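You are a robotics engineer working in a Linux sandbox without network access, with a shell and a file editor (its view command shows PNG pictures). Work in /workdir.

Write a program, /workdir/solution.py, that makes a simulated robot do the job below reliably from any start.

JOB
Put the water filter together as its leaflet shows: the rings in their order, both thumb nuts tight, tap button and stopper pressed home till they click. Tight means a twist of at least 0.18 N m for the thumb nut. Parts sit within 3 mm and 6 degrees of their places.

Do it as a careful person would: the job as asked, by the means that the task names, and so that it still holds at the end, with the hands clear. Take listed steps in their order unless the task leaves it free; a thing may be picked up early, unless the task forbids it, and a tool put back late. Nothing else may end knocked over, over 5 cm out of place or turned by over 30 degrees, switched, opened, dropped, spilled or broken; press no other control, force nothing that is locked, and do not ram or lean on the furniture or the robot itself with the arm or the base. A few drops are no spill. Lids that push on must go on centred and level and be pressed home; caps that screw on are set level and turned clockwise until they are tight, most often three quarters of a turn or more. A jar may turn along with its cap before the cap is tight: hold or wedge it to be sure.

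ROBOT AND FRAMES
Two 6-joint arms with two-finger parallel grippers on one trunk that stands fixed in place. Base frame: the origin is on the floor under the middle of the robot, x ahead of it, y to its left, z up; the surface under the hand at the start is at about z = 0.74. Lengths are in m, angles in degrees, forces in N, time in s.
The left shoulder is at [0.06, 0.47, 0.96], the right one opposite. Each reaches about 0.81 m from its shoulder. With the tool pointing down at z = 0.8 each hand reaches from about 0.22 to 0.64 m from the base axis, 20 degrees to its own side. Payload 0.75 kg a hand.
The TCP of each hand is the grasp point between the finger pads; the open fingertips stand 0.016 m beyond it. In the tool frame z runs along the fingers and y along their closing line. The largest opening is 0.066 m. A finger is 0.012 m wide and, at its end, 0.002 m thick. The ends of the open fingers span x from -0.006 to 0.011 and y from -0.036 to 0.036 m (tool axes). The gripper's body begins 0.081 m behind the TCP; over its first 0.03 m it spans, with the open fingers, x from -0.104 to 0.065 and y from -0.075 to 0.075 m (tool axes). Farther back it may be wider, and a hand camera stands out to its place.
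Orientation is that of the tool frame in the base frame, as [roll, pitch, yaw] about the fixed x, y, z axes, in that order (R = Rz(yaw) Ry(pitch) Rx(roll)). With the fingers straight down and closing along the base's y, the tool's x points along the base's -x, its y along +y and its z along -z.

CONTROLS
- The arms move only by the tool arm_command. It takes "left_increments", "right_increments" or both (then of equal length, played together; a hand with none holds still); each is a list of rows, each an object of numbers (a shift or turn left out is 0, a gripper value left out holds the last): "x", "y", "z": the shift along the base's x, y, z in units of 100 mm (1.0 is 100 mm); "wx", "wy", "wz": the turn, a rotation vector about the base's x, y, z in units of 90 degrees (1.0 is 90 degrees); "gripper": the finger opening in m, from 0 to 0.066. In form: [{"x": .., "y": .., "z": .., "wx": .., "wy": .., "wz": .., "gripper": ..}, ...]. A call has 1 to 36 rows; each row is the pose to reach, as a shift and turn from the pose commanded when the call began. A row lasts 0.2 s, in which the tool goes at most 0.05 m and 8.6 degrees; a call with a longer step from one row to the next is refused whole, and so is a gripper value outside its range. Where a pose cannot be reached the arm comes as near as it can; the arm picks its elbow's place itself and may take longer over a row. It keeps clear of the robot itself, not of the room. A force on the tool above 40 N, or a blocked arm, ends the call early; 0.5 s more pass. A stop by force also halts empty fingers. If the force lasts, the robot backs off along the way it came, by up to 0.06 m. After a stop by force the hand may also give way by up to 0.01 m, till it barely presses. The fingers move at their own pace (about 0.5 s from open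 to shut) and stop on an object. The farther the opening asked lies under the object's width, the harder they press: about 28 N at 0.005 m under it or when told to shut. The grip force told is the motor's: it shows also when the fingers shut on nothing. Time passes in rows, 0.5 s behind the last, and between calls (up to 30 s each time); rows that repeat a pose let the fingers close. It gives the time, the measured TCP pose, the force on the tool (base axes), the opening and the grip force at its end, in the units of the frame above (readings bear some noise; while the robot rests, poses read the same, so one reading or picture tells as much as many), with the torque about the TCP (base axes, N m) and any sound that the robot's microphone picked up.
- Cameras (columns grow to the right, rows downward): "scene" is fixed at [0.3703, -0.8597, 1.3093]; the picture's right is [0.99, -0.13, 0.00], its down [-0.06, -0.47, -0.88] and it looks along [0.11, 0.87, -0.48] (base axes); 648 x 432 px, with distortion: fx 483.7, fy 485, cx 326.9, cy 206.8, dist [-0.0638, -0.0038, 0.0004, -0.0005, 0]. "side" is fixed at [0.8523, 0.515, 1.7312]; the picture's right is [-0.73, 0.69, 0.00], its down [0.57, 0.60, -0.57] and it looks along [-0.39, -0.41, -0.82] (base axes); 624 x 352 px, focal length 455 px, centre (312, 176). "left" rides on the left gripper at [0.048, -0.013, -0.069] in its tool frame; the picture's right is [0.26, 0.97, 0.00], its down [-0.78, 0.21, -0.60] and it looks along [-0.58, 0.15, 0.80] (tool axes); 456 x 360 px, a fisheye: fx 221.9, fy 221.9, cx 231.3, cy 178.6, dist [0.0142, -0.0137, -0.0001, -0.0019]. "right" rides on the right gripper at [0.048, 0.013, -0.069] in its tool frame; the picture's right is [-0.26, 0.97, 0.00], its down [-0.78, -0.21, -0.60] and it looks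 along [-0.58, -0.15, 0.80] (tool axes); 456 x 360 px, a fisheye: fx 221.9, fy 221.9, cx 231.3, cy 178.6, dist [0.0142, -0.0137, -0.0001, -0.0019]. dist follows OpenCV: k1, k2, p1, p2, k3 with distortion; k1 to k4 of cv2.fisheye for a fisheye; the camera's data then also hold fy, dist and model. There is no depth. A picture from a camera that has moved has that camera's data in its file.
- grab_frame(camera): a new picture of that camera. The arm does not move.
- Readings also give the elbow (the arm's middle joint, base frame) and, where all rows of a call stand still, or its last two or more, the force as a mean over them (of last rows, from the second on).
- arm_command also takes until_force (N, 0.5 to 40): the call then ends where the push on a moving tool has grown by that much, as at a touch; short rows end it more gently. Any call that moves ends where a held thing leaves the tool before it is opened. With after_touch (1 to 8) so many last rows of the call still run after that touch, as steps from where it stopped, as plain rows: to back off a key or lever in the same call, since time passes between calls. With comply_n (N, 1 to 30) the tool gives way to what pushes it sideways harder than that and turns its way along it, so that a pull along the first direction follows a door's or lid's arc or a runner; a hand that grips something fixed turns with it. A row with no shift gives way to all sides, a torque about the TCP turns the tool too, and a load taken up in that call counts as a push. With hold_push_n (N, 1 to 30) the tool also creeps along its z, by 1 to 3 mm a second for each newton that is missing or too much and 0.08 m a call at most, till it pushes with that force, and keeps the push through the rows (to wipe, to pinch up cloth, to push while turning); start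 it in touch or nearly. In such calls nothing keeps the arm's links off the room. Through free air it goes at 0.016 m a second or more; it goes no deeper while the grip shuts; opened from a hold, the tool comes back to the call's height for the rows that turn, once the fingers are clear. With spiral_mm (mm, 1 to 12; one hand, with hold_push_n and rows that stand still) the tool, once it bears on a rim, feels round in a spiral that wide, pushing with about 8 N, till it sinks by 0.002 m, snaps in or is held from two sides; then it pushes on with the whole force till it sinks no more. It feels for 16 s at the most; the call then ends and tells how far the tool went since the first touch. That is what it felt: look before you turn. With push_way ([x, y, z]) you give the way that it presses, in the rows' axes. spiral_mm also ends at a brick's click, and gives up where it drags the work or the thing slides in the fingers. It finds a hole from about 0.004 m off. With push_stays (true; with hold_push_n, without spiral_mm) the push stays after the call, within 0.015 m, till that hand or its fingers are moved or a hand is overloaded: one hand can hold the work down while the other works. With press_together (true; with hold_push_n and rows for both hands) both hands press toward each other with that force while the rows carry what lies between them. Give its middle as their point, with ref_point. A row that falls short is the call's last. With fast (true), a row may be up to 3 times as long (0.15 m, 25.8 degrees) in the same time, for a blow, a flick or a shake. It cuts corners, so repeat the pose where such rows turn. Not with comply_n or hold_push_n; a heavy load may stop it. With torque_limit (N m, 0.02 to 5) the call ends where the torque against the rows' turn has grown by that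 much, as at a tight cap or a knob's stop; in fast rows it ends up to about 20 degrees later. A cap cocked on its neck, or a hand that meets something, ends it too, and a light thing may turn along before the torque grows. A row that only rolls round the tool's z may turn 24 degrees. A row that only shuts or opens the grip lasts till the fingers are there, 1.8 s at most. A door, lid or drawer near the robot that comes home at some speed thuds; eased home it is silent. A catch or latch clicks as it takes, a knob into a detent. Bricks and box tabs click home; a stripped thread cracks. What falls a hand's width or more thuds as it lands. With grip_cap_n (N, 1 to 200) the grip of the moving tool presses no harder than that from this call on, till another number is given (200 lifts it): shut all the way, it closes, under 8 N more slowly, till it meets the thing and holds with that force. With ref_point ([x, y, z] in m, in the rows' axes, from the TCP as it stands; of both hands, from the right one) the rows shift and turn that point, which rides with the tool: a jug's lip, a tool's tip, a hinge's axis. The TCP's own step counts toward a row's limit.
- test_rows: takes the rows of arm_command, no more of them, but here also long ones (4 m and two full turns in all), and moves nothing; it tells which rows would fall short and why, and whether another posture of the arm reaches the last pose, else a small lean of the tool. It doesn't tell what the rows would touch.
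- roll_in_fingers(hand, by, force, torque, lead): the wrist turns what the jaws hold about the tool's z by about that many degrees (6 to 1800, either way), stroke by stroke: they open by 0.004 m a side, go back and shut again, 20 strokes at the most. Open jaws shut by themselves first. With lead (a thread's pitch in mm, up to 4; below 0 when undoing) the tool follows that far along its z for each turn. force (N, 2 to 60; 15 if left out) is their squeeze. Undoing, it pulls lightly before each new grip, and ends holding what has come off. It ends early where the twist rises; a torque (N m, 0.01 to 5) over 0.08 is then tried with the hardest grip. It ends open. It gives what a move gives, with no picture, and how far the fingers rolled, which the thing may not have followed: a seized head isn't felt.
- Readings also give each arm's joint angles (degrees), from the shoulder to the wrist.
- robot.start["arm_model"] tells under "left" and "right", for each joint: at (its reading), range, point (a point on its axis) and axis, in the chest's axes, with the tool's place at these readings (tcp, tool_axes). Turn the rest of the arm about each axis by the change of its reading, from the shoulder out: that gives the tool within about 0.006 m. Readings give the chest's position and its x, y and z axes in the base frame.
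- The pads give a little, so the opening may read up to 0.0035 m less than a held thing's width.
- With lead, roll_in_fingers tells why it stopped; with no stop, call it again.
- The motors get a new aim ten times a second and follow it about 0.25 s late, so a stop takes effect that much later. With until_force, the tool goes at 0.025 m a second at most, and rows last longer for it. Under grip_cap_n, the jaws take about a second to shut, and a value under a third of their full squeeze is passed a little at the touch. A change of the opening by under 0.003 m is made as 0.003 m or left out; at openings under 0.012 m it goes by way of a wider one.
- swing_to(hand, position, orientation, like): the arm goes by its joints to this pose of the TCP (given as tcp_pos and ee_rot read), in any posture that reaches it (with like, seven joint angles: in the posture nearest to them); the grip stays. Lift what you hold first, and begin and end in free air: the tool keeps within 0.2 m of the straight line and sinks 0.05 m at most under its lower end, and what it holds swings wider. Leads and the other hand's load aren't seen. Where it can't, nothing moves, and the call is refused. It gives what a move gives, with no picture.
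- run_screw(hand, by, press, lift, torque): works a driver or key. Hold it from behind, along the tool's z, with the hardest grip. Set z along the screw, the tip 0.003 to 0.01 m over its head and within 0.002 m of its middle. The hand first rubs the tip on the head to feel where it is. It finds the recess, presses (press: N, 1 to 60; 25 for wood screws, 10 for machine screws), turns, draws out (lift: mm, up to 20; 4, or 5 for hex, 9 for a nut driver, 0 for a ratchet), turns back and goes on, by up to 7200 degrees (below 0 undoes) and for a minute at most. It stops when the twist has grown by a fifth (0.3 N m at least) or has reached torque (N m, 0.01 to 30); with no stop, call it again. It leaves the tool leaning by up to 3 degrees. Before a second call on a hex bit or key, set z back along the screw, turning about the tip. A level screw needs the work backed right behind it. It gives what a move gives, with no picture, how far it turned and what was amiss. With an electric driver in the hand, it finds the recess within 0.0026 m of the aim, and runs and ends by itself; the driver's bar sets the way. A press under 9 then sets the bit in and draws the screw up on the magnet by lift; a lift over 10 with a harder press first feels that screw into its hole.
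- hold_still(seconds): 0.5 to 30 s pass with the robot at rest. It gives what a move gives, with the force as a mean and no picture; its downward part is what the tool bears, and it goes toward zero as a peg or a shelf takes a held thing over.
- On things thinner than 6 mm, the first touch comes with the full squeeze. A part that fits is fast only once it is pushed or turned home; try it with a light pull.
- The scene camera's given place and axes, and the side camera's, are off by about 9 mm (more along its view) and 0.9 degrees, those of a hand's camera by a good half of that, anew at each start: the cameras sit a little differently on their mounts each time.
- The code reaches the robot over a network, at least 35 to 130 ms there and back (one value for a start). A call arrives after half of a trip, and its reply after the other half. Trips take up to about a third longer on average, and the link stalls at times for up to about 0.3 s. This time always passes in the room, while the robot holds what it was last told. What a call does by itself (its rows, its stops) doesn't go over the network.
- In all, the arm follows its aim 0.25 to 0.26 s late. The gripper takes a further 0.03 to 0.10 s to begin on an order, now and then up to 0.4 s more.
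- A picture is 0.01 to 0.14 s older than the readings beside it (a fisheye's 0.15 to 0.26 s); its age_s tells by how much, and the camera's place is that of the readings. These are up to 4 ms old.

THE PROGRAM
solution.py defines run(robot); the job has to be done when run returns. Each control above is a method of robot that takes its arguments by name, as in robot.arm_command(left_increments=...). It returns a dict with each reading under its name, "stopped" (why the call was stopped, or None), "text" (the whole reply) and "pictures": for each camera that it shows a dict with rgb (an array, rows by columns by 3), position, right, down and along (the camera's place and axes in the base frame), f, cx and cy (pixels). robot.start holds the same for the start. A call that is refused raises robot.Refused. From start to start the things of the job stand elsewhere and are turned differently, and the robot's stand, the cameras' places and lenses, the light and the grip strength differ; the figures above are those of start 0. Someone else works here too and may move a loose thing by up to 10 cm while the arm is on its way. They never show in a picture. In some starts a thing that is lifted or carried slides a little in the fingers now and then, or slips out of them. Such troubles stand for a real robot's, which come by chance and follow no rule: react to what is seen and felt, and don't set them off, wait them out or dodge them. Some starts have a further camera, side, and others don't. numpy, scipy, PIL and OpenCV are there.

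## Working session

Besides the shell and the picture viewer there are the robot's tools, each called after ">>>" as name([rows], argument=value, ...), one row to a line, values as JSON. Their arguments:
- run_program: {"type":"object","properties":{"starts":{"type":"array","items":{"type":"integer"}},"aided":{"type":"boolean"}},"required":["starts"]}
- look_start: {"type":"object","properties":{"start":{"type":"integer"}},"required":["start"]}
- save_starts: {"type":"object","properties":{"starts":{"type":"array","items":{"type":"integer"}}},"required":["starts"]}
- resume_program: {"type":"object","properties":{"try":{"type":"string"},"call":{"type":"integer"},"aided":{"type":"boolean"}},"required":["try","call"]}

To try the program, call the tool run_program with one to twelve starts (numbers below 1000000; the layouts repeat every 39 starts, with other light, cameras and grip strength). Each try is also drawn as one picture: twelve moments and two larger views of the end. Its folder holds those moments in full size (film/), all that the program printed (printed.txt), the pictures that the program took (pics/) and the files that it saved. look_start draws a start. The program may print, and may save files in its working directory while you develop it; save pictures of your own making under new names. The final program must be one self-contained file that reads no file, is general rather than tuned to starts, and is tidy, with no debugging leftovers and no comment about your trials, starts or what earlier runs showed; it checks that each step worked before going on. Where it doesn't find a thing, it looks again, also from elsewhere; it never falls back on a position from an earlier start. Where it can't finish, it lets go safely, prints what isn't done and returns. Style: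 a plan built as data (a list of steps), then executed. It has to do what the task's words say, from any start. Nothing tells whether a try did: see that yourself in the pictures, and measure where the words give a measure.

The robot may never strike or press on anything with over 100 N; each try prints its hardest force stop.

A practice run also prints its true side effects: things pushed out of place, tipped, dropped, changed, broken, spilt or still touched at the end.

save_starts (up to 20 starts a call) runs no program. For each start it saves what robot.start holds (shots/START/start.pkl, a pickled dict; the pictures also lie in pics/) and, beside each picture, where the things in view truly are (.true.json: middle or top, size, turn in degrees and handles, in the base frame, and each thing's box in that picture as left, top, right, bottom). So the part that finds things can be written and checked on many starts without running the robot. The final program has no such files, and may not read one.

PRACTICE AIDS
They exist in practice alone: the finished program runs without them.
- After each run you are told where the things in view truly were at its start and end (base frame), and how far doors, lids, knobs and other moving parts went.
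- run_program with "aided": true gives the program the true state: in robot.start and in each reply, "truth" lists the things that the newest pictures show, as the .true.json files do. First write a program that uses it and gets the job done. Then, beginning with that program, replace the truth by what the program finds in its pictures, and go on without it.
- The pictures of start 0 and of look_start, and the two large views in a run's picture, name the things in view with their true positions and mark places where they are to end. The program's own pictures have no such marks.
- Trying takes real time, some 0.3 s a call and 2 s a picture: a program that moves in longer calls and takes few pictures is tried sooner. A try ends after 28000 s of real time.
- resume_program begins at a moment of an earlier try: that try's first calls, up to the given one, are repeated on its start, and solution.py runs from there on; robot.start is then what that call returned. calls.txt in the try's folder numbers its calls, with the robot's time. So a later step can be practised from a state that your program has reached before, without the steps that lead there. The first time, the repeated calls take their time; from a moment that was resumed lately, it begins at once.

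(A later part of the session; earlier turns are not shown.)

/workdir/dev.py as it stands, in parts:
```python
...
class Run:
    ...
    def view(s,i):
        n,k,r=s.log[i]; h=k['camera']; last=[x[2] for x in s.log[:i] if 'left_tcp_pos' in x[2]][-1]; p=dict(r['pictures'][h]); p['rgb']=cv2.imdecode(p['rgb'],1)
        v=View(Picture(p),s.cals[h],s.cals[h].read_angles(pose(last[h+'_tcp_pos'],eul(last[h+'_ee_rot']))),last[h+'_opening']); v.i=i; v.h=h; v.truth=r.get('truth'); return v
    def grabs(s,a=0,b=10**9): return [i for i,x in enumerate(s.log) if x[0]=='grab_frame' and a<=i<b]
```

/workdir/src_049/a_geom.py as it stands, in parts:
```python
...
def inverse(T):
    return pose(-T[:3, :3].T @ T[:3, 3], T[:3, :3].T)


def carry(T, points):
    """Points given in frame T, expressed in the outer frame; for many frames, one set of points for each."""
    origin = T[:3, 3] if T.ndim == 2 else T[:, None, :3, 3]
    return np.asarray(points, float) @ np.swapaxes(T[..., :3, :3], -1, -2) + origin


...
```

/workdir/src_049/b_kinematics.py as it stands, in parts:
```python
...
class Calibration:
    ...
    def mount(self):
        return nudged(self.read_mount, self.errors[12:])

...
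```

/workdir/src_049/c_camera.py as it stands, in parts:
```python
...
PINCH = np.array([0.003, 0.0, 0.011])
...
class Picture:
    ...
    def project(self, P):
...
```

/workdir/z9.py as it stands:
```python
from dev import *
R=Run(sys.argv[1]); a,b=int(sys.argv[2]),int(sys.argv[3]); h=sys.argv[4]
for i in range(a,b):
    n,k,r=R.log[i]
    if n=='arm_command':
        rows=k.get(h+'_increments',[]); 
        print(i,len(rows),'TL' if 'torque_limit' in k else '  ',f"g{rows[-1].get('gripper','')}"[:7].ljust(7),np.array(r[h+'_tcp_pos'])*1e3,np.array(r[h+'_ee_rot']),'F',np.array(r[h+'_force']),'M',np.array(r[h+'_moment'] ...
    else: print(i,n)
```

```bash
cd /workdir; python z9.py runs/051_start358 972 1040 right | cut -c1-200
cat > z10.py <<'E'
from dev import *
R=Run(sys.argv[1]); a,b=int(sys.argv[2]),int(sys.argv[3]); T=[]
for i in R.grabs(a,b):
    v=R.view(i); im=v.picture.rgb; c=v.picture.project(carry(inverse(v.calibration.mount()),PINCH)[None])[0].astype(int)
    t=cv2.resize(np.ascontiguousarray(im[c[1]-55:c[1]+55,c[0]-60:c[0]+60]).astype(np.uint8),None,fx=2.7,fy=2.7,interpolation=cv2.INTER_CUBIC); cv2.putText(t,str(i),(4,18),0,0.6,(255,255,0),2); T.append(t)
while len(T)%4: T.append(0*T[0])
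cv2.imwrite('v/a.png',np.vstack([np.hstack(T[i:i+4]) for i in range(0,len(T),4)])[...,::-1])
E
python z10.py runs/051_start358 968 1040
```

```text
972 3    g0.038  [542.2 -43.3 979.1] [-179.8   50.8  172.2] F [ 9.  12.6  1. ] M [0.15 0.   0.05] op37.5 gf0.0 
973 15    g       [546.3 -50.  966.4] [179.8  44.8 -88.7] F [-19.9 -10.3  -3.1] M [-0.1  -0.06 -0.21] op37.5 gf0.0 
974 3    g0.0    [546.5 -49.9 966.9] [179.9  44.8 -88.5] F [-17.7 -10.2   0.4] M [ 0.04 -0.07 -0.11] op27.8 gf33.5 
975 grab_frame
976 27 TL g       [544.3 -43.6 978.9] [-178.9   50.8  172. ] F [-3.  -7.3  6. ] M [ 0.1  -0.09  0.13] op26.7 gf33.3 
977 2    g       [544.2 -43.2 978.8] [-178.9   50.8  172.1] F [ 5.7 10.4  0.7] M [-0.12  0.03 -0.29] op26.7 gf33.1 
978 3    g0.038  [544.3 -43.  979. ] [-179.    50.8  172.1] F [ 3.2  5.8 -0.3] M [-0.03 -0.04  0.01] op37.7 gf0.1 
979 15    g       [545.  -50.7 966.3] [179.7  44.8 -88.7] F [-19.3  -9.6  -2.4] M [-0.08 -0.07 -0.15] op37.7 gf0.1 
980 3    g0.0    [546.2 -50.9 966.5] [179.7  44.9 -88.6] F [-19.5 -10.2   0.4] M [ 0.04 -0.03 -0.13] op27.8 gf32.9 
981 grab_frame
982 27 TL g       [542.1 -46.5 974.1] [-177.3   48.8 -154.3] F [4.4 8.2 2.9] M [-0.29  0.17 -0.51] op26.5 gf32.7 stopped in row 18 
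983 3    g0.038  [542.2 -46.  974.3] [-177.3   48.9 -154. ] F [1.7 4.2 0.5] M [-0.13  0.06 -0.21] op38.4 gf0.0 
984 11    g       [546.1 -53.4 963.6] [179.6  44.6 -88.5] F [-18.7 -10.7  -1.7] M [-0.11 -0.07 -0.17] op38.4 gf0.1 
985 3    g0.0    [546.4 -53.4 963.5] [179.6  44.6 -88.5] F [-18.7 -10.1   0.3] M [-0.1  -0.05 -0.13] op28.3 gf33.1 
986 grab_frame
987 11 TL g       [541.5 -50.5 966.3] [-178.1   46.  -121.9] F [8.6 4.8 9.9] M [0.05 0.17 0.23] op28.3 gf32.6 
988 2    g       [541.2 -50.3 966.4] [-178.1   46.  -121.9] F [-4.2 -5.1 -2.4] M [ 0.23 -0.15 -0.02] op28.3 gf33.0 
989 3    g0.038  [541.3 -50.2 966.7] [-178.1   46.  -121.9] F [-1.8 -0.1  0. ] M [ 0.03 -0.11 -0.1 ] op38.4 gf0.1 
990 7    g       [546.  -52.6 964.9] [179.4  44.6 -88.8] F [-19.6 -10.   -2.3] M [-0.09 -0.03 -0.16] op38.4 gf0.1 
991 3    g0.0    [546.6 -52.5 965.4] [179.5  44.6 -88.6] F [-17.7  -9.6  -0.3] M [-0.02 -0.06 -0.13] op28.1 gf33.2 
992 grab_frame
993 11 TL g       [543.4 -50.6 965.2] [-178.5   45.  -102.1] F [-12.   -6.2  -2.7] M [-0.09 -0.11 -0.41] op26.5 gf32.9 stopped in row 5 (
994 3    g0.038  [543.4 -50.6 965.2] [-178.5   45.  -102. ] F [ 0.3 -0.3  0.6] M [-0.06 -0.09 -0.06] op38.4 gf0.1 
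995 4    g       [548.7 -53.9 963.4] [179.5  44.5 -88.6] F [-19.  -10.   -2.2] M [-0.05 -0.03 -0.17] op38.4 gf0.0 
996 3    g       [546.3 -51.2 963.5] [178.9  44.7 -89.1] F [12.3  5.5 -1.9] M [ 0.12 -0.15 -0.02] op38.4 gf0.0 
997 3    g0.0    [546.3 -51.3 963.8] [179.   44.6 -89.1] F [20.5 11.4  0.1] M [0.16 0.12 0.19] op28.1 gf32.9 
998 grab_frame
999 11 TL g       [543.4 -48.9 966.2] [-178.1   46.2 -121.8] F [11.7  6.9  9.1] M [ 0.08 -0.09  0.28] op26.5 gf32.5 
1000 2    g       [543.2 -48.7 966.2] [-178.1   46.2 -122. ] F [ 2.4 -0.5  0.3] M [ 0.21 -0.03  0.13] op26.5 gf33.1 
1001 3    g0.038  [543.3 -47.9 966.6] [-178.5   46.6 -122.5] F [9.6 6.  2.5] M [-0.14  0.15  0.  ] op38.4 gf0.0 
1002 7    g       [543.7 -50.9 965.7] [179.3  44.5 -88.9] F [-20.1  -9.5  -2.3] M [-0.08 -0.03 -0.17] op38.4 gf0.0 
1003 3    g0.0    [545.1 -51.3 966.1] [179.8  44.9 -88.4] F [5.  3.1 2.9] M [-0.17  0.16  0.12] op27.6 gf33.0 
1004 grab_frame
1005 11 TL g       [544.6 -51.3 965.8] [-179.7   44.8  -90.6] F [-16.   -7.2  -3.9] M [-0.07 -0.04 -0.3 ] op27.8 gf33.2 stopped in row 3 (
1006 3    g0.038  [544.  -51.3 965.7] [-179.8   44.8  -90.5] F [-3.3 -2.5 -1.2] M [ 0.01  0.03 -0.02] op37.7 gf0.0 
1007 3    g       [545.9 -54.2 963.3] [179.4  45.  -88.4] F [-18.5  -9.   -1.3] M [-0.05 -0.03 -0.16] op37.7 gf0.2 
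1008 3    g       [545.5 -56.7 965. ] [179.4  44.6 -89.3] F [23.  11.9  0.8] M [0.02 0.27 0.  ] op37.7 gf0.1 
1009 3    g0.0    [545.  -56.8 965.1] [179.3  44.6 -89.2] F [5.2 2.7 0.1] M [ 0.18  0.08 -0.02] op27.6 gf33.0 
1010 grab_frame
1011 11 TL g       [538.  -56.8 966.2] [-178.2   45.9 -121.9] F [7.2 3.2 9.5] M [-0.08  0.01  0.24] op26.5 gf32.8 
1012 2    g       [537.8 -56.5 966.3] [-178.2   46.  -121.9] F [6.5 4.9 0. ] M [ 0.07 -0.14 -0.13] op26.5 gf32.8 
1013 3    g0.038  [537.7 -56.4 966.7] [-178.2   46.  -122. ] F [-2.3 -0.3 -1.1] M [-0.02 -0.08 -0.1 ] op38.4 gf0.0 
1014 7    g       [545.4 -56.3 965.3] [179.9  44.6 -88.4] F [-18.7  -9.7  -1.7] M [-0.08 -0.06 -0.14] op38.4 gf0.0 
1015 3    g0.0    [545.1 -56.2 965.2] [179.8  44.7 -88.3] F [-17.9  -9.7   0.2] M [-0.04 -0.03 -0.03] op27.4 gf32.8 
1016 grab_frame
1017 11 TL g       [544.1 -56.2 964.9] [-179.5   44.6  -90.8] F [-14.9  -7.3  -3.7] M [-0.06  0.15 -0.15] op27.8 gf33.1 stopped in row 3 (
1018 3    g0.038  [544.1 -56.3 964.9] [-179.5   44.6  -90.7] F [-4.2 -2.3 -1.2] M [ 0.03 -0.04 -0.05] op37.7 gf0.0 
1019 3    g       [544.7 -55.  963.2] [179.1  45.  -88.3] F [-18.2  -9.1  -2.5] M [-0.05 -0.06 -0.15] op37.7 gf0.1 
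1020 3    g       [545.6 -56.7 963.8] [179.8  44.7 -88.6] F [22.4 11.6  1. ] M [-0.15  0.11  0.04] op37.7 gf0.0 
1021 3    g0.0    [545.2 -56.4 963.9] [179.7  44.6 -88.6] F [ 9.3  5.  -0.5] M [0.15 0.04 0.14] op27.6 gf33.2 
1022 grab_frame
1023 11 TL g       [540.1 -53.6 966.1] [-177.7   45.8 -121.7] F [8.3 4.  9.4] M [0.07 0.15 0.33] op28.1 gf32.7 
1024 2    g       [539.8 -53.3 966.2] [-177.7   45.8 -121.7] F [ 3.   2.8 -0.1] M [ 0.18 -0.14 -0.1 ] op28.1 gf33.2 
1025 3    g0.038  [539.7 -53.7 966.5] [-177.8   45.7 -121.8] F [ 3.5  1.6 -1. ] M [ 0.09 -0.11 -0.07] op38.0 gf0.0 
1026 7    g       [545.3 -57.1 965.5] [179.7  44.5 -88.9] F [-18.5  -9.5  -2.8] M [-0.08 -0.07 -0.19] op38.0 gf0.0 
1027 3    g0.0    [545.3 -56.9 965.5] [179.5  44.5 -88.5] F [-18.5 -10.4   0.2] M [-0.05 -0.14 -0.3 ] op28.3 gf33.4 
1028 grab_frame
1029 11 TL g       [539.5 -56.5 965.3] [-178.8   45.2 -109.9] F [-11.3  -4.   -3.4] M [ 0.06 -0.2  -0.36] op26.5 gf33.0 stopped in row 8 (
1030 3    g0.038  [539.9 -56.7 965.4] [-178.7   45.3 -109.9] F [1.4 1.  1.6] M [-0.06 -0.03 -0.06] op38.4 gf0.1 
1031 5    g       [546.8 -54.9 963.5] [179.6  44.4 -88.1] F [-19.4  -9.   -1.3] M [-0.07 -0.04 -0.13] op38.4 gf0.1 
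1032 3    g0.0    [545.9 -55.3 963.4] [179.6  44.4 -87.7] F [-17.3 -10.4   0.2] M [ 0.22 -0.05 -0.08] op28.3 gf33.5 
1033 grab_frame
1034 11 TL g       [539.8 -56.5 965.9] [-178.4   45.  -114.9] F [-3.4 -0.8 -1.7] M [-0.13  0.   -0.3 ] op26.5 gf32.9 stopped in row 9 (
1035 3    g0.038  [540.2 -57.  965.9] [-178.4   45.1 -114.9] F [-2.  -1.1 -0.5] M [ 0.03 -0.08 -0.1 ] op38.4 gf0.1 
1036 10    g       [541.2 -50.7 968.8] [-177.4   47.2 -137.7] F [11.8  9.4 -0.3] M [-0.08  0.09  0.06] op38.4 gf0.0 
1037 7    g       [ 542.3  -51.1 1011.6] [-177.    47.  -137.8] F [ 0.3  0.9 -6.6] M [ 0.11 -0.11 -0.07] op38.4 gf0.1 
1038 grab_frame
1039 6    g0.066  [ 487.4  -57.2 1038.9] [ 166.6   31.9 -148.3] F [ 1.1  2.2 -4.5] M [ 0.04 -0.17 -0.07] op66.0 gf0.0 
```

View /workdir/v/a.png

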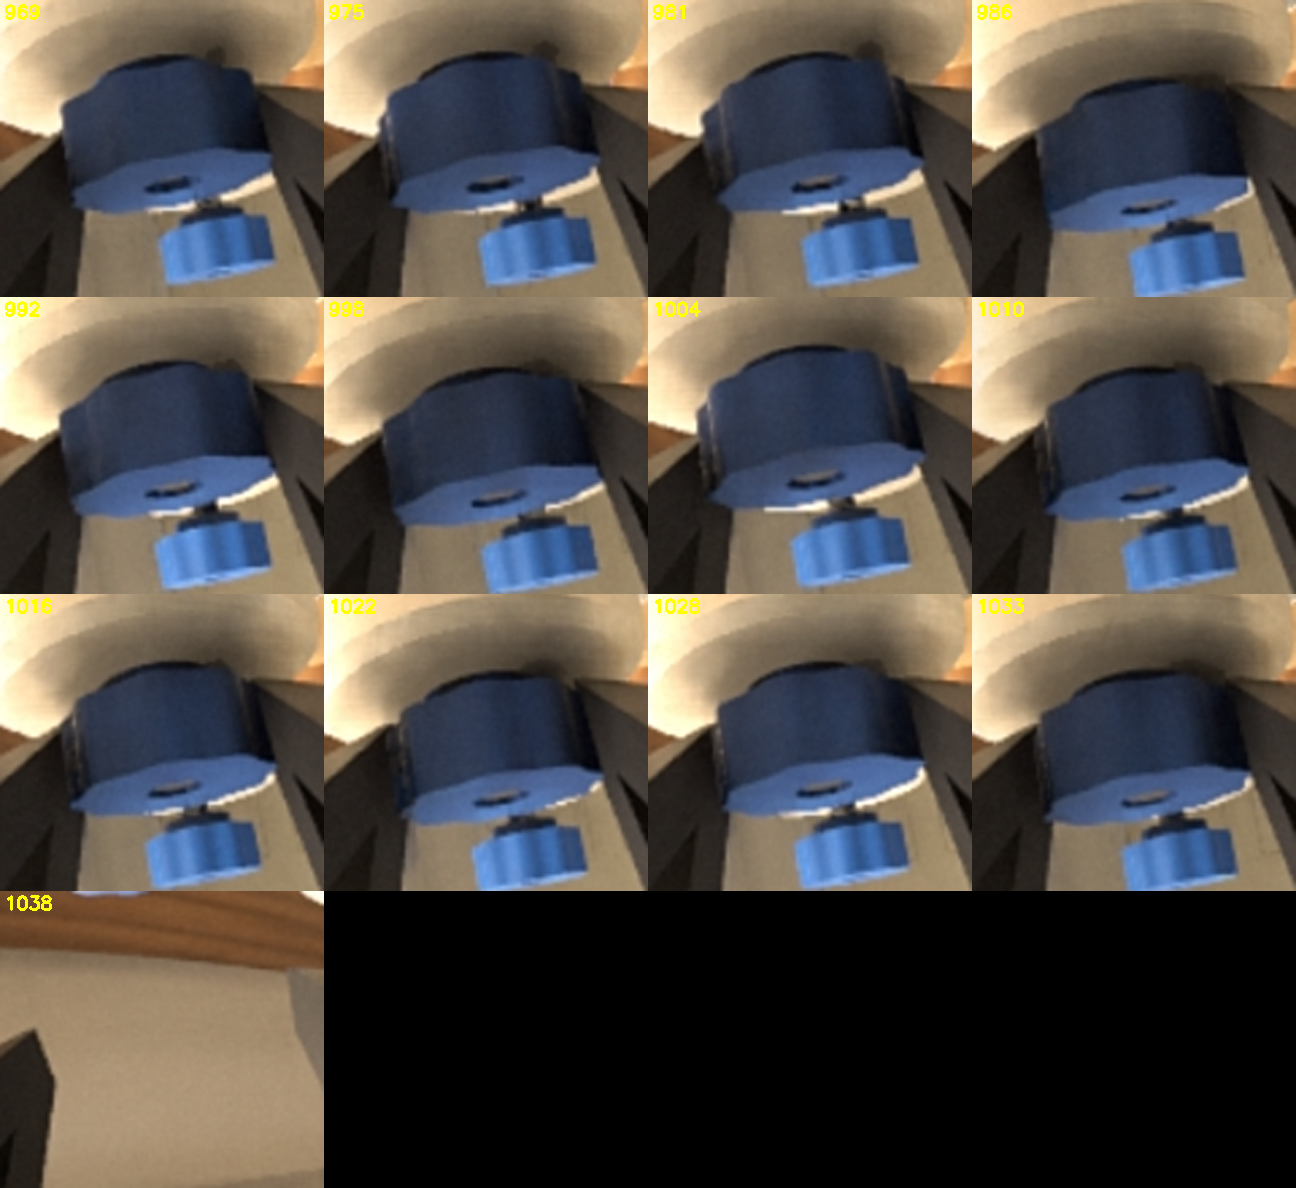

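```bash
cd /workdir; sed -n 145,182p runs/051_start356/out.txt | cut -c1-170; echo ......; sed -n 250,285p runs/051_start356/out.txt | cut -c1-170; echo ....; sed -n 335,365p runs/051_start321/out.txt | cut -c1-170; echo ....; sed -n 318,345p runs/051_start350/out.txt | cut -c1-170; grep -h "force\|thud\|heard" runs/051_*/out.txt | head
```

```text
  =lower -4.166e-05  
  =check  1 miss[-0.1 -0.7  0. ] a0.71  
fit [588 1113s] fit a carbon ring -39
  search [588 1113s] 
  rec 0.5002 carbon ring[474.5, 430.6, 755.7]t18
  =inspect carbon ring[474.5, 430.6, 755.7]t18 from carbon ring[474.7, 429.5, 754.7]t18  
  =plan_move left lean19 c0.8 ->FINAL  
  pick [593 1128s] carbon ring[474.5, 430.6, 755.7]t18 left lean19 c0.8 ->FINAL
    =close_in 0.0001555 aside[-1.   0.3] 
    =see_in_hand  [3.5 0.1 9.5] ax[-35.8  -0. ] a0.54 op38.8 
  =see_in_hand  [3.5 0.  9.9] ax[-35.8  -0. ] a0.75 op38.8 
  =base_stands  True a0.58 
  line_up [610 1153s] left fit a carbon ring -39
    =close_in -0.0007854 aside[-0.   0.5] 
    =see_in_hand  [3.5 0.  9.8] ax[-35.8  -0. ] a0.74 op38.8 
  =lower 0.0003085  
  XX check Trouble the carbon ring does not sit in its place
recover [633 1189s] 
find_base_again [636 1192s] 
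  =measure_base  True [537.3 -34.8] -179.6 a0.50 
fit [651 1237s] fit a carbon ring -39
  search [651 1237s] 
  rec 0.6806 carbon ring[537.3, 3.7, 920.9]t1
  =inspect carbon ring[537.3, 3.7, 920.9]t1 from carbon ring[537.7, 3.7, 921.0]t0  
  =check  0 miss[ 0.7 -0.5  0. ] a0.78  
fit [662 1276s] fit a sand ring 39
  search [662 1276s] 
  rec 0.8627 sand ring[412.0, -156.4, 760.8]t0
  =inspect sand ring[412.0, -156.4, 760.8]t0 from sand ring[412.5, -156.5, 760.9]t0  
  =plan_move right lean30 c1.1 ->FINAL  
  pick [666 1288s] sand ring[412.0, -156.4, 760.8]t0 right lean30 c1.1 ->FINAL
    =close_in -6.822e-05 aside[-0.6 -0.6] 
    =see_in_hand  [ 3.4  0.1 11.9] ax[-30.3   0. ] a0.83 op38.8 
  =see_in_hand  [ 3.6  0.1 11.8] ax[-30.3   0. ] a0.85 op38.8 
  =base_stands  True a0.65 
  line_up [682 1313s] right fit a sand ring 39
    =close_in -0.0003462 aside[-0.1 -1.2] 
    =see_in_hand  [ 3.6  0.1 11.8] ax[-30.3   0. ] a0.84 op38.8 
......
  =check  1 miss[-0. -0.  0.] a0.75  
fit [902 1634s] fit a thumb nut -39
  search [902 1634s] 
  rec 0.6218 thumb nut[478.2, 284.9, 760.3]t0
  =inspect thumb nut[478.2, 284.9, 760.3]t0 from thumb nut[478.1, 284.7, 760.0]t0  
  =plan_move left lean42 c1.3 ->FINAL  
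  pick [907 1650s] thumb nut[478.2, 284.9, 760.3]t0 left lean42 c1.3 ->FINAL
    =close_in -0.0007809 aside[-0.4  0.7] 
    =see_in_hand  [ 4.   0.  10.9] ax[-42.   0.] a0.79 op28.5 
  =see_in_hand  [ 4.3  0.  10.7] ax[-42.   0.] a0.71 op28.5 
  =base_stands  True a0.57 
  line_up [926 1676s] left fit a thumb nut -39
    =close_in 0.00024 aside[-1.1  0. ] 
    =see_in_hand  [ 4.4  0.  10.6] ax[-42.  -0.] a0.70 op28.5 
    =close_in -0.0005804 aside[-0.5 -0.4] 
    =see_in_hand  [ 4.4  0.  10.7] ax[-42.  -0.] a0.70 op28.5 
  =lower 0.001177  
  XX check Trouble the thumb nut does not sit in its place
recover [957 1717s] 
find_base_again [960 1721s] 
  =measure_base  True [539.  -33.8] 179.1 a0.50 
fit [975 1767s] fit a thumb nut -39
  search [975 1767s] 
  rec 0.7521 thumb nut[540.1, 5.6, 971.9]t1
  =inspect thumb nut[540.1, 5.6, 971.9]t1 from thumb nut[540.4, 5.3, 971.3]t1  
  =check  0 miss[0.3 0.1 0. ] a0.76  
tighten [986 1804s] tighten a thumb nut 39
  =plan_stroke right  116deg lean36 
  =close_in 0.0007931 aside[-0.6 -0.4] 
  =stroke   28/28 [537.7 -72.5 970.9] a0.32 off[ 0.8 -0.4  0. ] M0.26  
  =stroke   28/28 [537.7 -73.6 971. ] a0.39 off[0.9 0.3 0.9] M0.25  
  =stroke   28/28 [538.  -74.4 970.8] a0.38 off[-2.   1.3  1.2] M0.23  
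  =stroke   28/28 [537.7 -74.1 970.3] a0.33 off[-0.4  1.4  1.9] M0.28  
  =stroke   28/28 [538.4 -74.5 970. ] a0.30 off[-1.2  0.9  1.6] M0.2  
  =stroke   28/28 [538.2 -74.2 969.4] a0.29 off[-0.7  0.8  2.8] M0.1  
  =stroke   28/28 [538.2 -74.6 968.8] a0.38 off[0.1 0.6 0.4] M0.24  
....
  search [1279 2422s] 
  =inspect upper tank[570.5, 331.3, 805.0]t0 from upper tank[570.9, 331.2, 805.1]t0  
  =plan_move left lean30 c0.4 ->FINAL  
  pick [1283 2429s] upper tank[570.5, 331.3, 805.0]t0 left lean30 c0.4 ->FINAL
    =close_in -0.0004053 aside[-0.2  1. ] 
    !! 1295 None stopped in row 7 (left hand): the held thing left the tool; the commanded pose is now the measured one
    XX pick Stopped the left arm was stopped: stopped in row 7 (left hand): the held thing left the tool; the commanded pose is now the measured one
recover [1296 2448s] 
find_base_again [1300 2452s] 
  =measure_base  True [517.2  52.9] -179.9 a0.42 
search [1313 2494s] base tap button rubber seat mineral ring carbon ring sand ring ceramic candle thumb nut upper tank tank lid filler stopper
fit [1394 2679s] fit the upper tank 0
  search [1394 2679s] 
  =inspect upper tank[344.4, 114.1, 805.3]t9 from upper tank[344.5, 113.2, 804.6]t9  
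  =plan_move left lean39 c0.7 ->FINAL  
  pick [1400 2701s] upper tank[344.4, 114.1, 805.3]t9 left lean39 c0.7 ->FINAL
    =close_in -0.0001732 aside[-0.1  0.4] 
    =see_in_hand  [25.5 80.9 48.1] ax[-29.6   4.8] a0.62 op3.9 
  =see_in_hand  [25.8 80.5 48.2] ax[-29.6   5.1] a0.65 op3.9 
  =base_stands  False a0.10 
  find_base_again [1416 2735s] 
    =measure_base  False [517.2  52.9] -179.9 a0.08 
    =measure_base  True [514.3  20.4] -170.8 a0.35 cpu4
    =measure_base  True [514.7  19.7] -171.1 a0.47 
  line_up [1464 2849s] left fit the upper tank 0
    =close_in 0.000913 aside[-1.  -0.5] 
    =see_in_hand  [26.5 80.9 43.6] ax[-27.9   4.9] a0.35 op3.9 
    =close_in -0.001167 aside[-1.8  0.3] 
    =see_in_hand  [24.2 80.5 47.5] ax[-27.6   4.9] a0.44 op3.9 
    =close_in 0.0007503 aside[-0.2  1.3] 
    =see_in_hand  [24.  80.5 48.5] ax[-27.6   5.1] a0.52 op3.9 
....
fit [1127 2250s] fit the tank lid 0
  search [1127 2250s] 
  =inspect tank lid[566.7, -371.8, 769.7]t0 from tank lid[567.3, -371.5, 769.7]t0  
  =plan_move right lean42 c1.0 ->FINAL  
  pick [1131 2260s] tank lid[566.7, -371.8, 769.7]t0 right lean42 c1.0 ->FINAL
    =close_in 0.0006673 aside[-0.1  0.2] 
    =see_in_hand  [ 8.6  0.  17.5] ax[-42.2  -0. ] a0.79 op36.2 
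  !! 1144 None stopped in row 6 (right hand): the held thing left the tool; the commanded pose is now the measured one
  XX fit Stopped the right arm was stopped: stopped in row 6 (right hand): the held thing left the tool; the commanded pose is now the measured one
recover [1145 2281s] 
find_base_again [1149 2286s] 
  =measure_base  True [531.    1.1] 179.7 a0.54 
search [1165 2338s] base tap button rubber seat mineral ring carbon ring sand ring ceramic candle thumb nut upper tank tank lid filler stopper
fit [1171 2355s] fit the tank lid 0
  search [1171 2355s] 
  =inspect tank lid[582.9, -312.3, 769.8]t0 from tank lid[582.9, -311.8, 769.5]t0  
  =plan_move right lean42 c1.0 ->FINAL  
  pick [1175 2365s] tank lid[582.9, -312.3, 769.8]t0 right lean42 c1.0 ->FINAL
    =close_in 0.0009229 aside[ 1.1 -0.1] 
    =see_in_hand  [ 8.6  0.1 18.1] ax[-42.  -0.] a0.67 op36.2 
  =see_in_hand  [ 8.9  0.1 18. ] ax[-42.  -0.] a0.76 op36.2 
  =base_stands  False a0.00 
  find_base_again [1193 2393s] 
    =measure_base  True [530.8   0.9] 179.5 a0.53 
  line_up [1206 2432s] right fit the tank lid 0
    =close_in -0.0001307 aside[0. 0.] 
    =see_in_hand  [ 8.9  0.1 18. ] ax[-42.  -0.] a0.75 op36.2 
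  =lower -7.407e-05  
```

```bash
cd /workdir; sed -n 282,310p runs/051_start343/out.txt | cut -c1-170; grep -n "tighten a thumb nut -39" -B3 -A3 runs/051_start358/out.txt | cut -c1-150; grep -c "snap" runs/051_*/out.txt
```

```text
  =stroke   22/22 [550.3  17.3 967.6] a0.45 off[-1.1 -0.8  3.3] M0.32  
  =stroke   22/22 [549.7  18.1 967.5] a0.45 off[-0.4 -0.8  3.1] M0.3  
  =stroke   22/22 [549.5  19.5 967.1] a0.37 off[-1.4  0.2  3.2] M0.31  
  =stroke   22/22 [549.2  19.9 966.9] a0.48 off[-0.5 -0.6 -0.4] M0.29  
  =stroke   22/22 [549.5  20.3 966.4] a0.36 off[-0.9 -0.5  2.4] M0.24  
  !! 1057 None stopped in row 15 (left hand): the torque grew by the amount asked; the commanded pose is now the measured one
  =stroke   13/22 [549.2  20.6 966.2] a0.36 off[0.2 0.1 2. ] M-0.2  
  =stroke   9/9 [549.1  22.1 965.9] a0.46 off[ 1.9 -2.3  2.7] M0.1  
  =stroke   9/9 [549.3  22.1 965.8] a0.44 off[ 1.9 -1.3  2.6] M0.15  
  =stroke   9/9 [549.   22.2 965.8] a0.48 off[1.3 0.  1.6] M0.11  
  =stroke   9/9 [548.8  22.2 965.5] a0.50 off[ 0.8 -0.8  4.5] M0.09  
  =stroke   22/22 [548.7  22.2 965.3] a0.42 off[-0.4 -0.7  2.2] M0.29  
  =stroke   22/22 [548.8  22.3 965.1] a0.38 off[ 0.1 -1.  -0.4] M0.2  
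  =stroke   22/22 [548.9  22.9 964.8] a0.37 off[-1.1 -0.4  2.8] M0.24  
  =stroke   22/22 [548.7  22.9 964.7] a0.39 off[-0.2 -1.5  4.9] M0.22  
  =stroke   22/22 [548.1  23.3 964.3] a0.28 off[ 1.7 -1.8  2.8] M0.25  
  !! 1117 None stopped in row 12 (left hand): the torque grew by the amount asked; the commanded pose is now the measured one
  =stroke   10/22 [548.4  23.7 963.8] a0.37 off[ 0.2 -1.2  3. ] M-0.3  
  XX stroke Trouble the thumb nut is not where it was
recover [1123 2149s] 
find_base_again [1126 2153s] 
  =measure_base  False [550.9 -30.6] -176.7 a0.18 
  =measure_base  True [552.2 -15.3] -171.0 a0.36 cpu9
  =measure_base  True [552.3 -15.5] -171.1 a0.45 
tighten [1206 2360s] tighten a thumb nut -39
  =plan_stroke left  92deg lean42 
  =close_in 0.0009026 aside[-1.8 -1.6] 
  !! 1220 None stopped in row 3 (left hand): the torque grew by the amount asked; the commanded pose is now the measured one
  =stroke   0/9 [546.9  23.2 964.5] a0.70 off[-0.4  0.5  3.1] M-0.55  
279-    =measure_base  True [547.6  -7.6] -178.3 a0.31 cpu11
280-    =measure_base  True [547.6  -7.2] -178.1 a0.46 
281-  =check  1 miss[-0.3 -0.   0. ] a0.82  
282:tighten [1115 2187s] tighten a thumb nut -39
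283-  =plan_stroke left  104deg lean48 
284-  =close_in -6.787e-05 aside[ 0.6 -0.7] 
285-  =stroke   25/25 [547.1  32.3 971.9] a0.77 off[-0.3  0.5  0.4] M0.24  
runs/051_start313/out.txt:2
runs/051_start314/out.txt:2
runs/051_start316/out.txt:2
runs/051_start321/out.txt:2
runs/051_start332/out.txt:2
runs/051_start333/out.txt:2
runs/051_start334/out.txt:2
runs/051_start336/out.txt:2
runs/051_start343/out.txt:2
runs/051_start350/out.txt:2
runs/051_start356/out.txt:2
runs/051_start358/out.txt:2
```

```bash
cd /workdir; python z9.py runs/051_start321 1290 1302 left | cut -c1-200; python z9.py runs/051_start321 1400 1420 left | cut -c1-200
cat > z11.py <<'E'
from dev import *
R=Run(sys.argv[1]); T=[]
for i in map(int,sys.argv[2:]):
    i=R.grabs(i)[0]; v=R.view(i); t=np.ascontiguousarray(v.picture.rgb).astype(np.uint8); cv2.putText(t,f'{i} {v.h}',(4,18),0,0.6,(255,255,0),2); T.append(t)
while len(T)%3: T.append(0*T[0])
cv2.imwrite('v/a.png',np.vstack([np.hstack(T[i:i+3]) for i in range(0,len(T),3)])[...,::-1])
E
python - <<'E'
import sys; sys.argv=['x']
from dev import *
R=Run('runs/051_start321'); print([(i,R.log[i][1]['camera'][0]) for i in R.grabs(1278,1425)])
for i in range(1296,1420):
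    n,k,r=R.log[i]
    if r.get('heard'): print(i,r['heard'])
E
python z11.py runs/051_start321 1280 1300 1303 1306 1310 1316 1396 1398 1413
```

```text
1290 1    g       [586.  251.7 857.8] [-178.7   29.6 -166.7] F [ 1.7 -2.1  5. ] M [0.09 0.14 0.02] op20.7 gf0.1 
1291 1    g       [585.8 252.3 854.6] [-178.9   29.4 -166.8] F [-0.7 -0.4  4. ] M [0.08 0.17 0.  ] op20.7 gf0.0 
1292 1    g       [587.  251.  854.6] [-178.3   29.9 -166.6] F [ 2.5 -2.1  3.2] M [0.11 0.12 0.01] op20.7 gf0.1 
1293 1    g       [586.3 252.9 852. ] [-178.7   29.8 -166.5] F [-2.6  1.9  2.8] M [-0.1   0.   -0.14] op20.7 gf0.1 
1294 3    g0.0    [585.9 253.6 850.1] [-179.3   29.8 -166.9] F [-3.3  1.7  2.5] M [-0.01  0.12 -0.09] op3.9 gf32.7 
1295 7    g       [584.8 254.4 893.4] [-179.3   29.6 -166.8] F [-1.8  0.5 -0.5] M [ 0.   -0.12 -0.08] op0.0 gf25.4 stopped in row 7 (
1296 2    g       [584.8 254.4 893.4] [-179.3   29.6 -166.8] F [-0.4  1.2 -0.6] M [-0.02 -0.1  -0.05] op0.0 gf25.6 
1297 3    g0.012  [584.2 254.7 893.3] [-179.3   29.5 -166.8] F [-7.2  4.  -1.1] M [-0.06 -0.11 -0.01] op12.0 gf0.1 
1298 4    g       [583.6 254.5 910. ] [-179.4   29.3 -167.1] F [ 0.2  0.3 -5.8] M [-0.03 -0.05 -0.05] op12.0 gf0.0 
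1299 3    g       [583.8 254.9 914.4] [-179.1   29.6 -166.5] F [-0.2  0.7 -4.4] M [-0.09 -0.01 -0.1 ] op12.0 gf0.0 
1300 14    g0.066  [ 464.8  116.8 1045.5] [-146.3   16.7 -173.7] F [-1.7  1.2  2.5] M [ 0.01 -0.12  0.07] op66.1 gf0.1 
1301 grab_frame
[(1278, 'l'), (1280, 'l'), (1282, 'l'), (1284, 'l'), (1301, 'l'), (1304, 'r'), (1307, 'l'), (1310, 'r'), (1312, 'r'), (1315, 'l'), (1317, 'l'), (1319, 'l'), (1322, 'r'), (1325, 'l'), (1329, 'l'), (1333, 'r'), (1336, 'l'), (1338, 'l'), (1341, 'r'), (1344, 'l'), (1346, 'l'), (1348, 'l'), (1350, 'l'), (1352, 'l'), (1354, 'l'), (1356, 'l'), (1358, 'l'), (1360, 'l'), (1362, 'l'), (1364, 'l'), (1366, 'l'), (1368, 'l'), (1371, 'r'), (1373, 'r'), (1375, 'r'), (1377, 'r'), (1379, 'r'), (1381, 'r'), (1383, 'r'), (1385, 'r'), (1387, 'r'), (1389, 'r'), (1391, 'r'), (1393, 'r'), (1396, 'l'), (1399, 'r'), (1402, 'l'), (1413, 'l'), (1415, 'l'), (1418, 'r'), (1420, 'r'), (1422, 'r'), (1424, 'r')]Traceback (most recent call last):
  File "/workdir/z9.py", line 7, in <module>
    print(i,len(rows),'TL' if 'torque_limit' in k else '  ',f"g{rows[-1].get('gripper','')}"[:7].ljust(7),np.array(r[h+'_tcp_pos'])*1e3,np.array(r[h+'_ee_rot']),'F',np.array(r[h+'_force']),'M',np.array(r[h+'_moment']),f"op{r[h+'_opening']*1e3:.1f} gf{r[h+'_grasp_force']}",(r['stopped'] or '')[:18])
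                                                                ~~~~^^^^
IndexError: list index out of range
```

View /workdir/v/a.png

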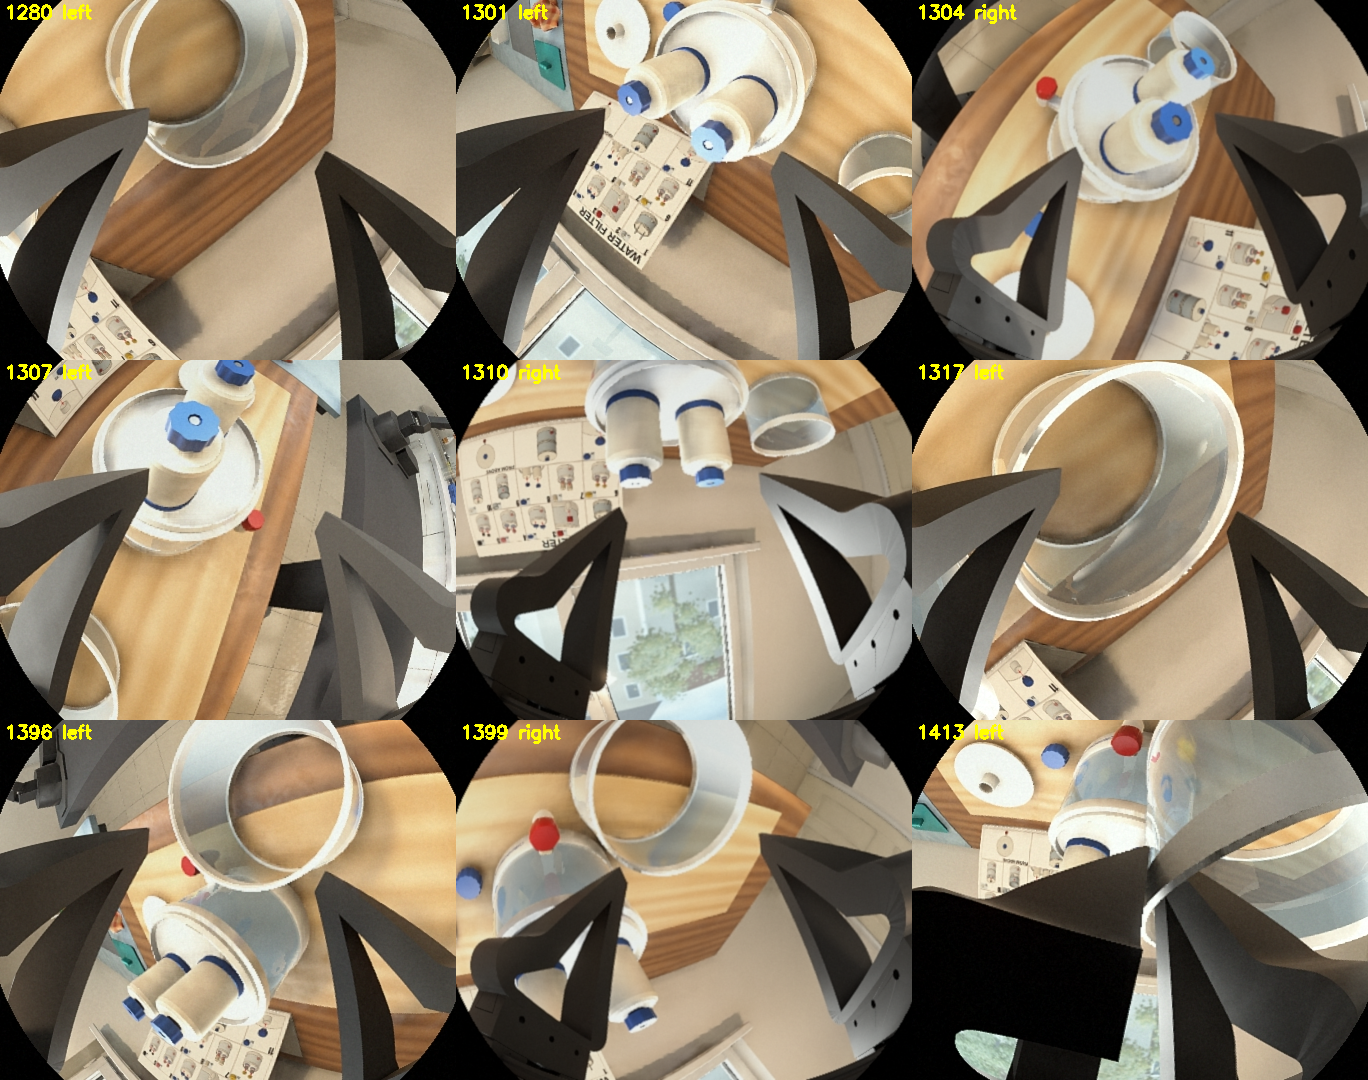

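```bash
cd /workdir; sed -i 's/rows=k.get(h+._increments.,\[\]); /rows=k.get(h+"_increments",[]);\n        if not rows: continue/' z9.py; python z9.py runs/051_start321 1312 1345 left | cut -c1-170; python z11.py runs/051_start321 1315 1317 1319 1322 1325 1329 1333 1336 1338
```

```text
1312 grab_frame
1314 14    g0.066  [532.5 431.1 899.1] [-143.    -3.5 -143.6] F [-10.6  -2.4   0.6] M [ 0.13 -0.05 -0.09] op66.1 gf0.1 
1315 grab_frame
1316 20    g0.066  [530.3 243.7 893.8] [145.7  -3.1 145.5] F [-11.8   9.9   0. ] M [-0.19 -0.03 -0.07] op66.1 gf0.0 
1317 grab_frame
1318 28    g0.066  [567.5 481.1 857. ] [159.2 -49.6 -61.1] F [-0.8 -0.5  0.9] M [ 0.11 -0.07 -0.01] op66.1 gf0.0 
1319 grab_frame
1320 23    g       [ 274.2  489.7 1084. ] [179.8   0.6 180. ] F [7.3 1.8 3.6] M [ 0.03 -0.11  0.06] op66.1 gf0.0 
1322 grab_frame
1324 17    g0.066  [386.  165.9 838. ] [-151.8  -46.1 -154.6] F [-9.8  4.1  1.8] M [-0.03  0.06 -0.26] op66.1 gf0.1 
1325 grab_frame
1326 9    g0.066  [387.2 140.4 872. ] [-147.1  -17.1  178.4] F [-2.2  6.8 -5.5] M [-0.53 -0.08  0.7 ] op66.1 gf0.0 
1327 3    g       [388.7 137.1 873.4] [-146.5  -16.4  178.3] F [-8.7 17.5  6.5] M [-0.6  -1.14  1.43] op66.1 gf0.1 
1328 3    g       [360.7 114.8 868.6] [-146.7  -17.2  173.5] F [-10.    9.6   1.5] M [-0.38 -0.4   0.89] op66.1 gf0.0 
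1329 grab_frame
1330 19    g       [ 252.4  467.8 1083.8] [179.6  -1.  176.8] F [ 6.2 -2.   4.9] M [-0.1  -0.1   0.11] op66.1 gf0.1 
1331 3    g       [ 273.4  490.  1083.7] [179.7   0.4 179.9] F [-6.5 -2.3 -6.2] M [0.03 0.15 0.1 ] op66.1 gf0.1 
1333 grab_frame
1335 14    g0.066  [328.8 297.9 864.4] [151.  -20.3 150. ] F [-6.2  7.   1.9] M [0.07 0.13 0.  ] op66.1 gf0.1 
1336 grab_frame
1337 19    g0.066  [386.7 484.6 835.5] [-151.2  -45.3 -154.9] F [-7.7 -2.6  2.8] M [0.18 0.02 0.02] op66.1 gf0.0 
1338 grab_frame
1339 13    g       [ 274.7  486.5 1083.1] [ 179.6    1.1 -179.9] F [6.2 0.9 4.7] M [-0.1  -0.16  0.09] op66.1 gf0.1 
1341 grab_frame
1343 19    g0.066  [340.5 110.8 878.8] [-149.    20.4  151.7] F [ 0.8 -0.1  3.9] M [ 0.06  0.12 -0.07] op66.1 gf0.0 
1344 grab_frame
```

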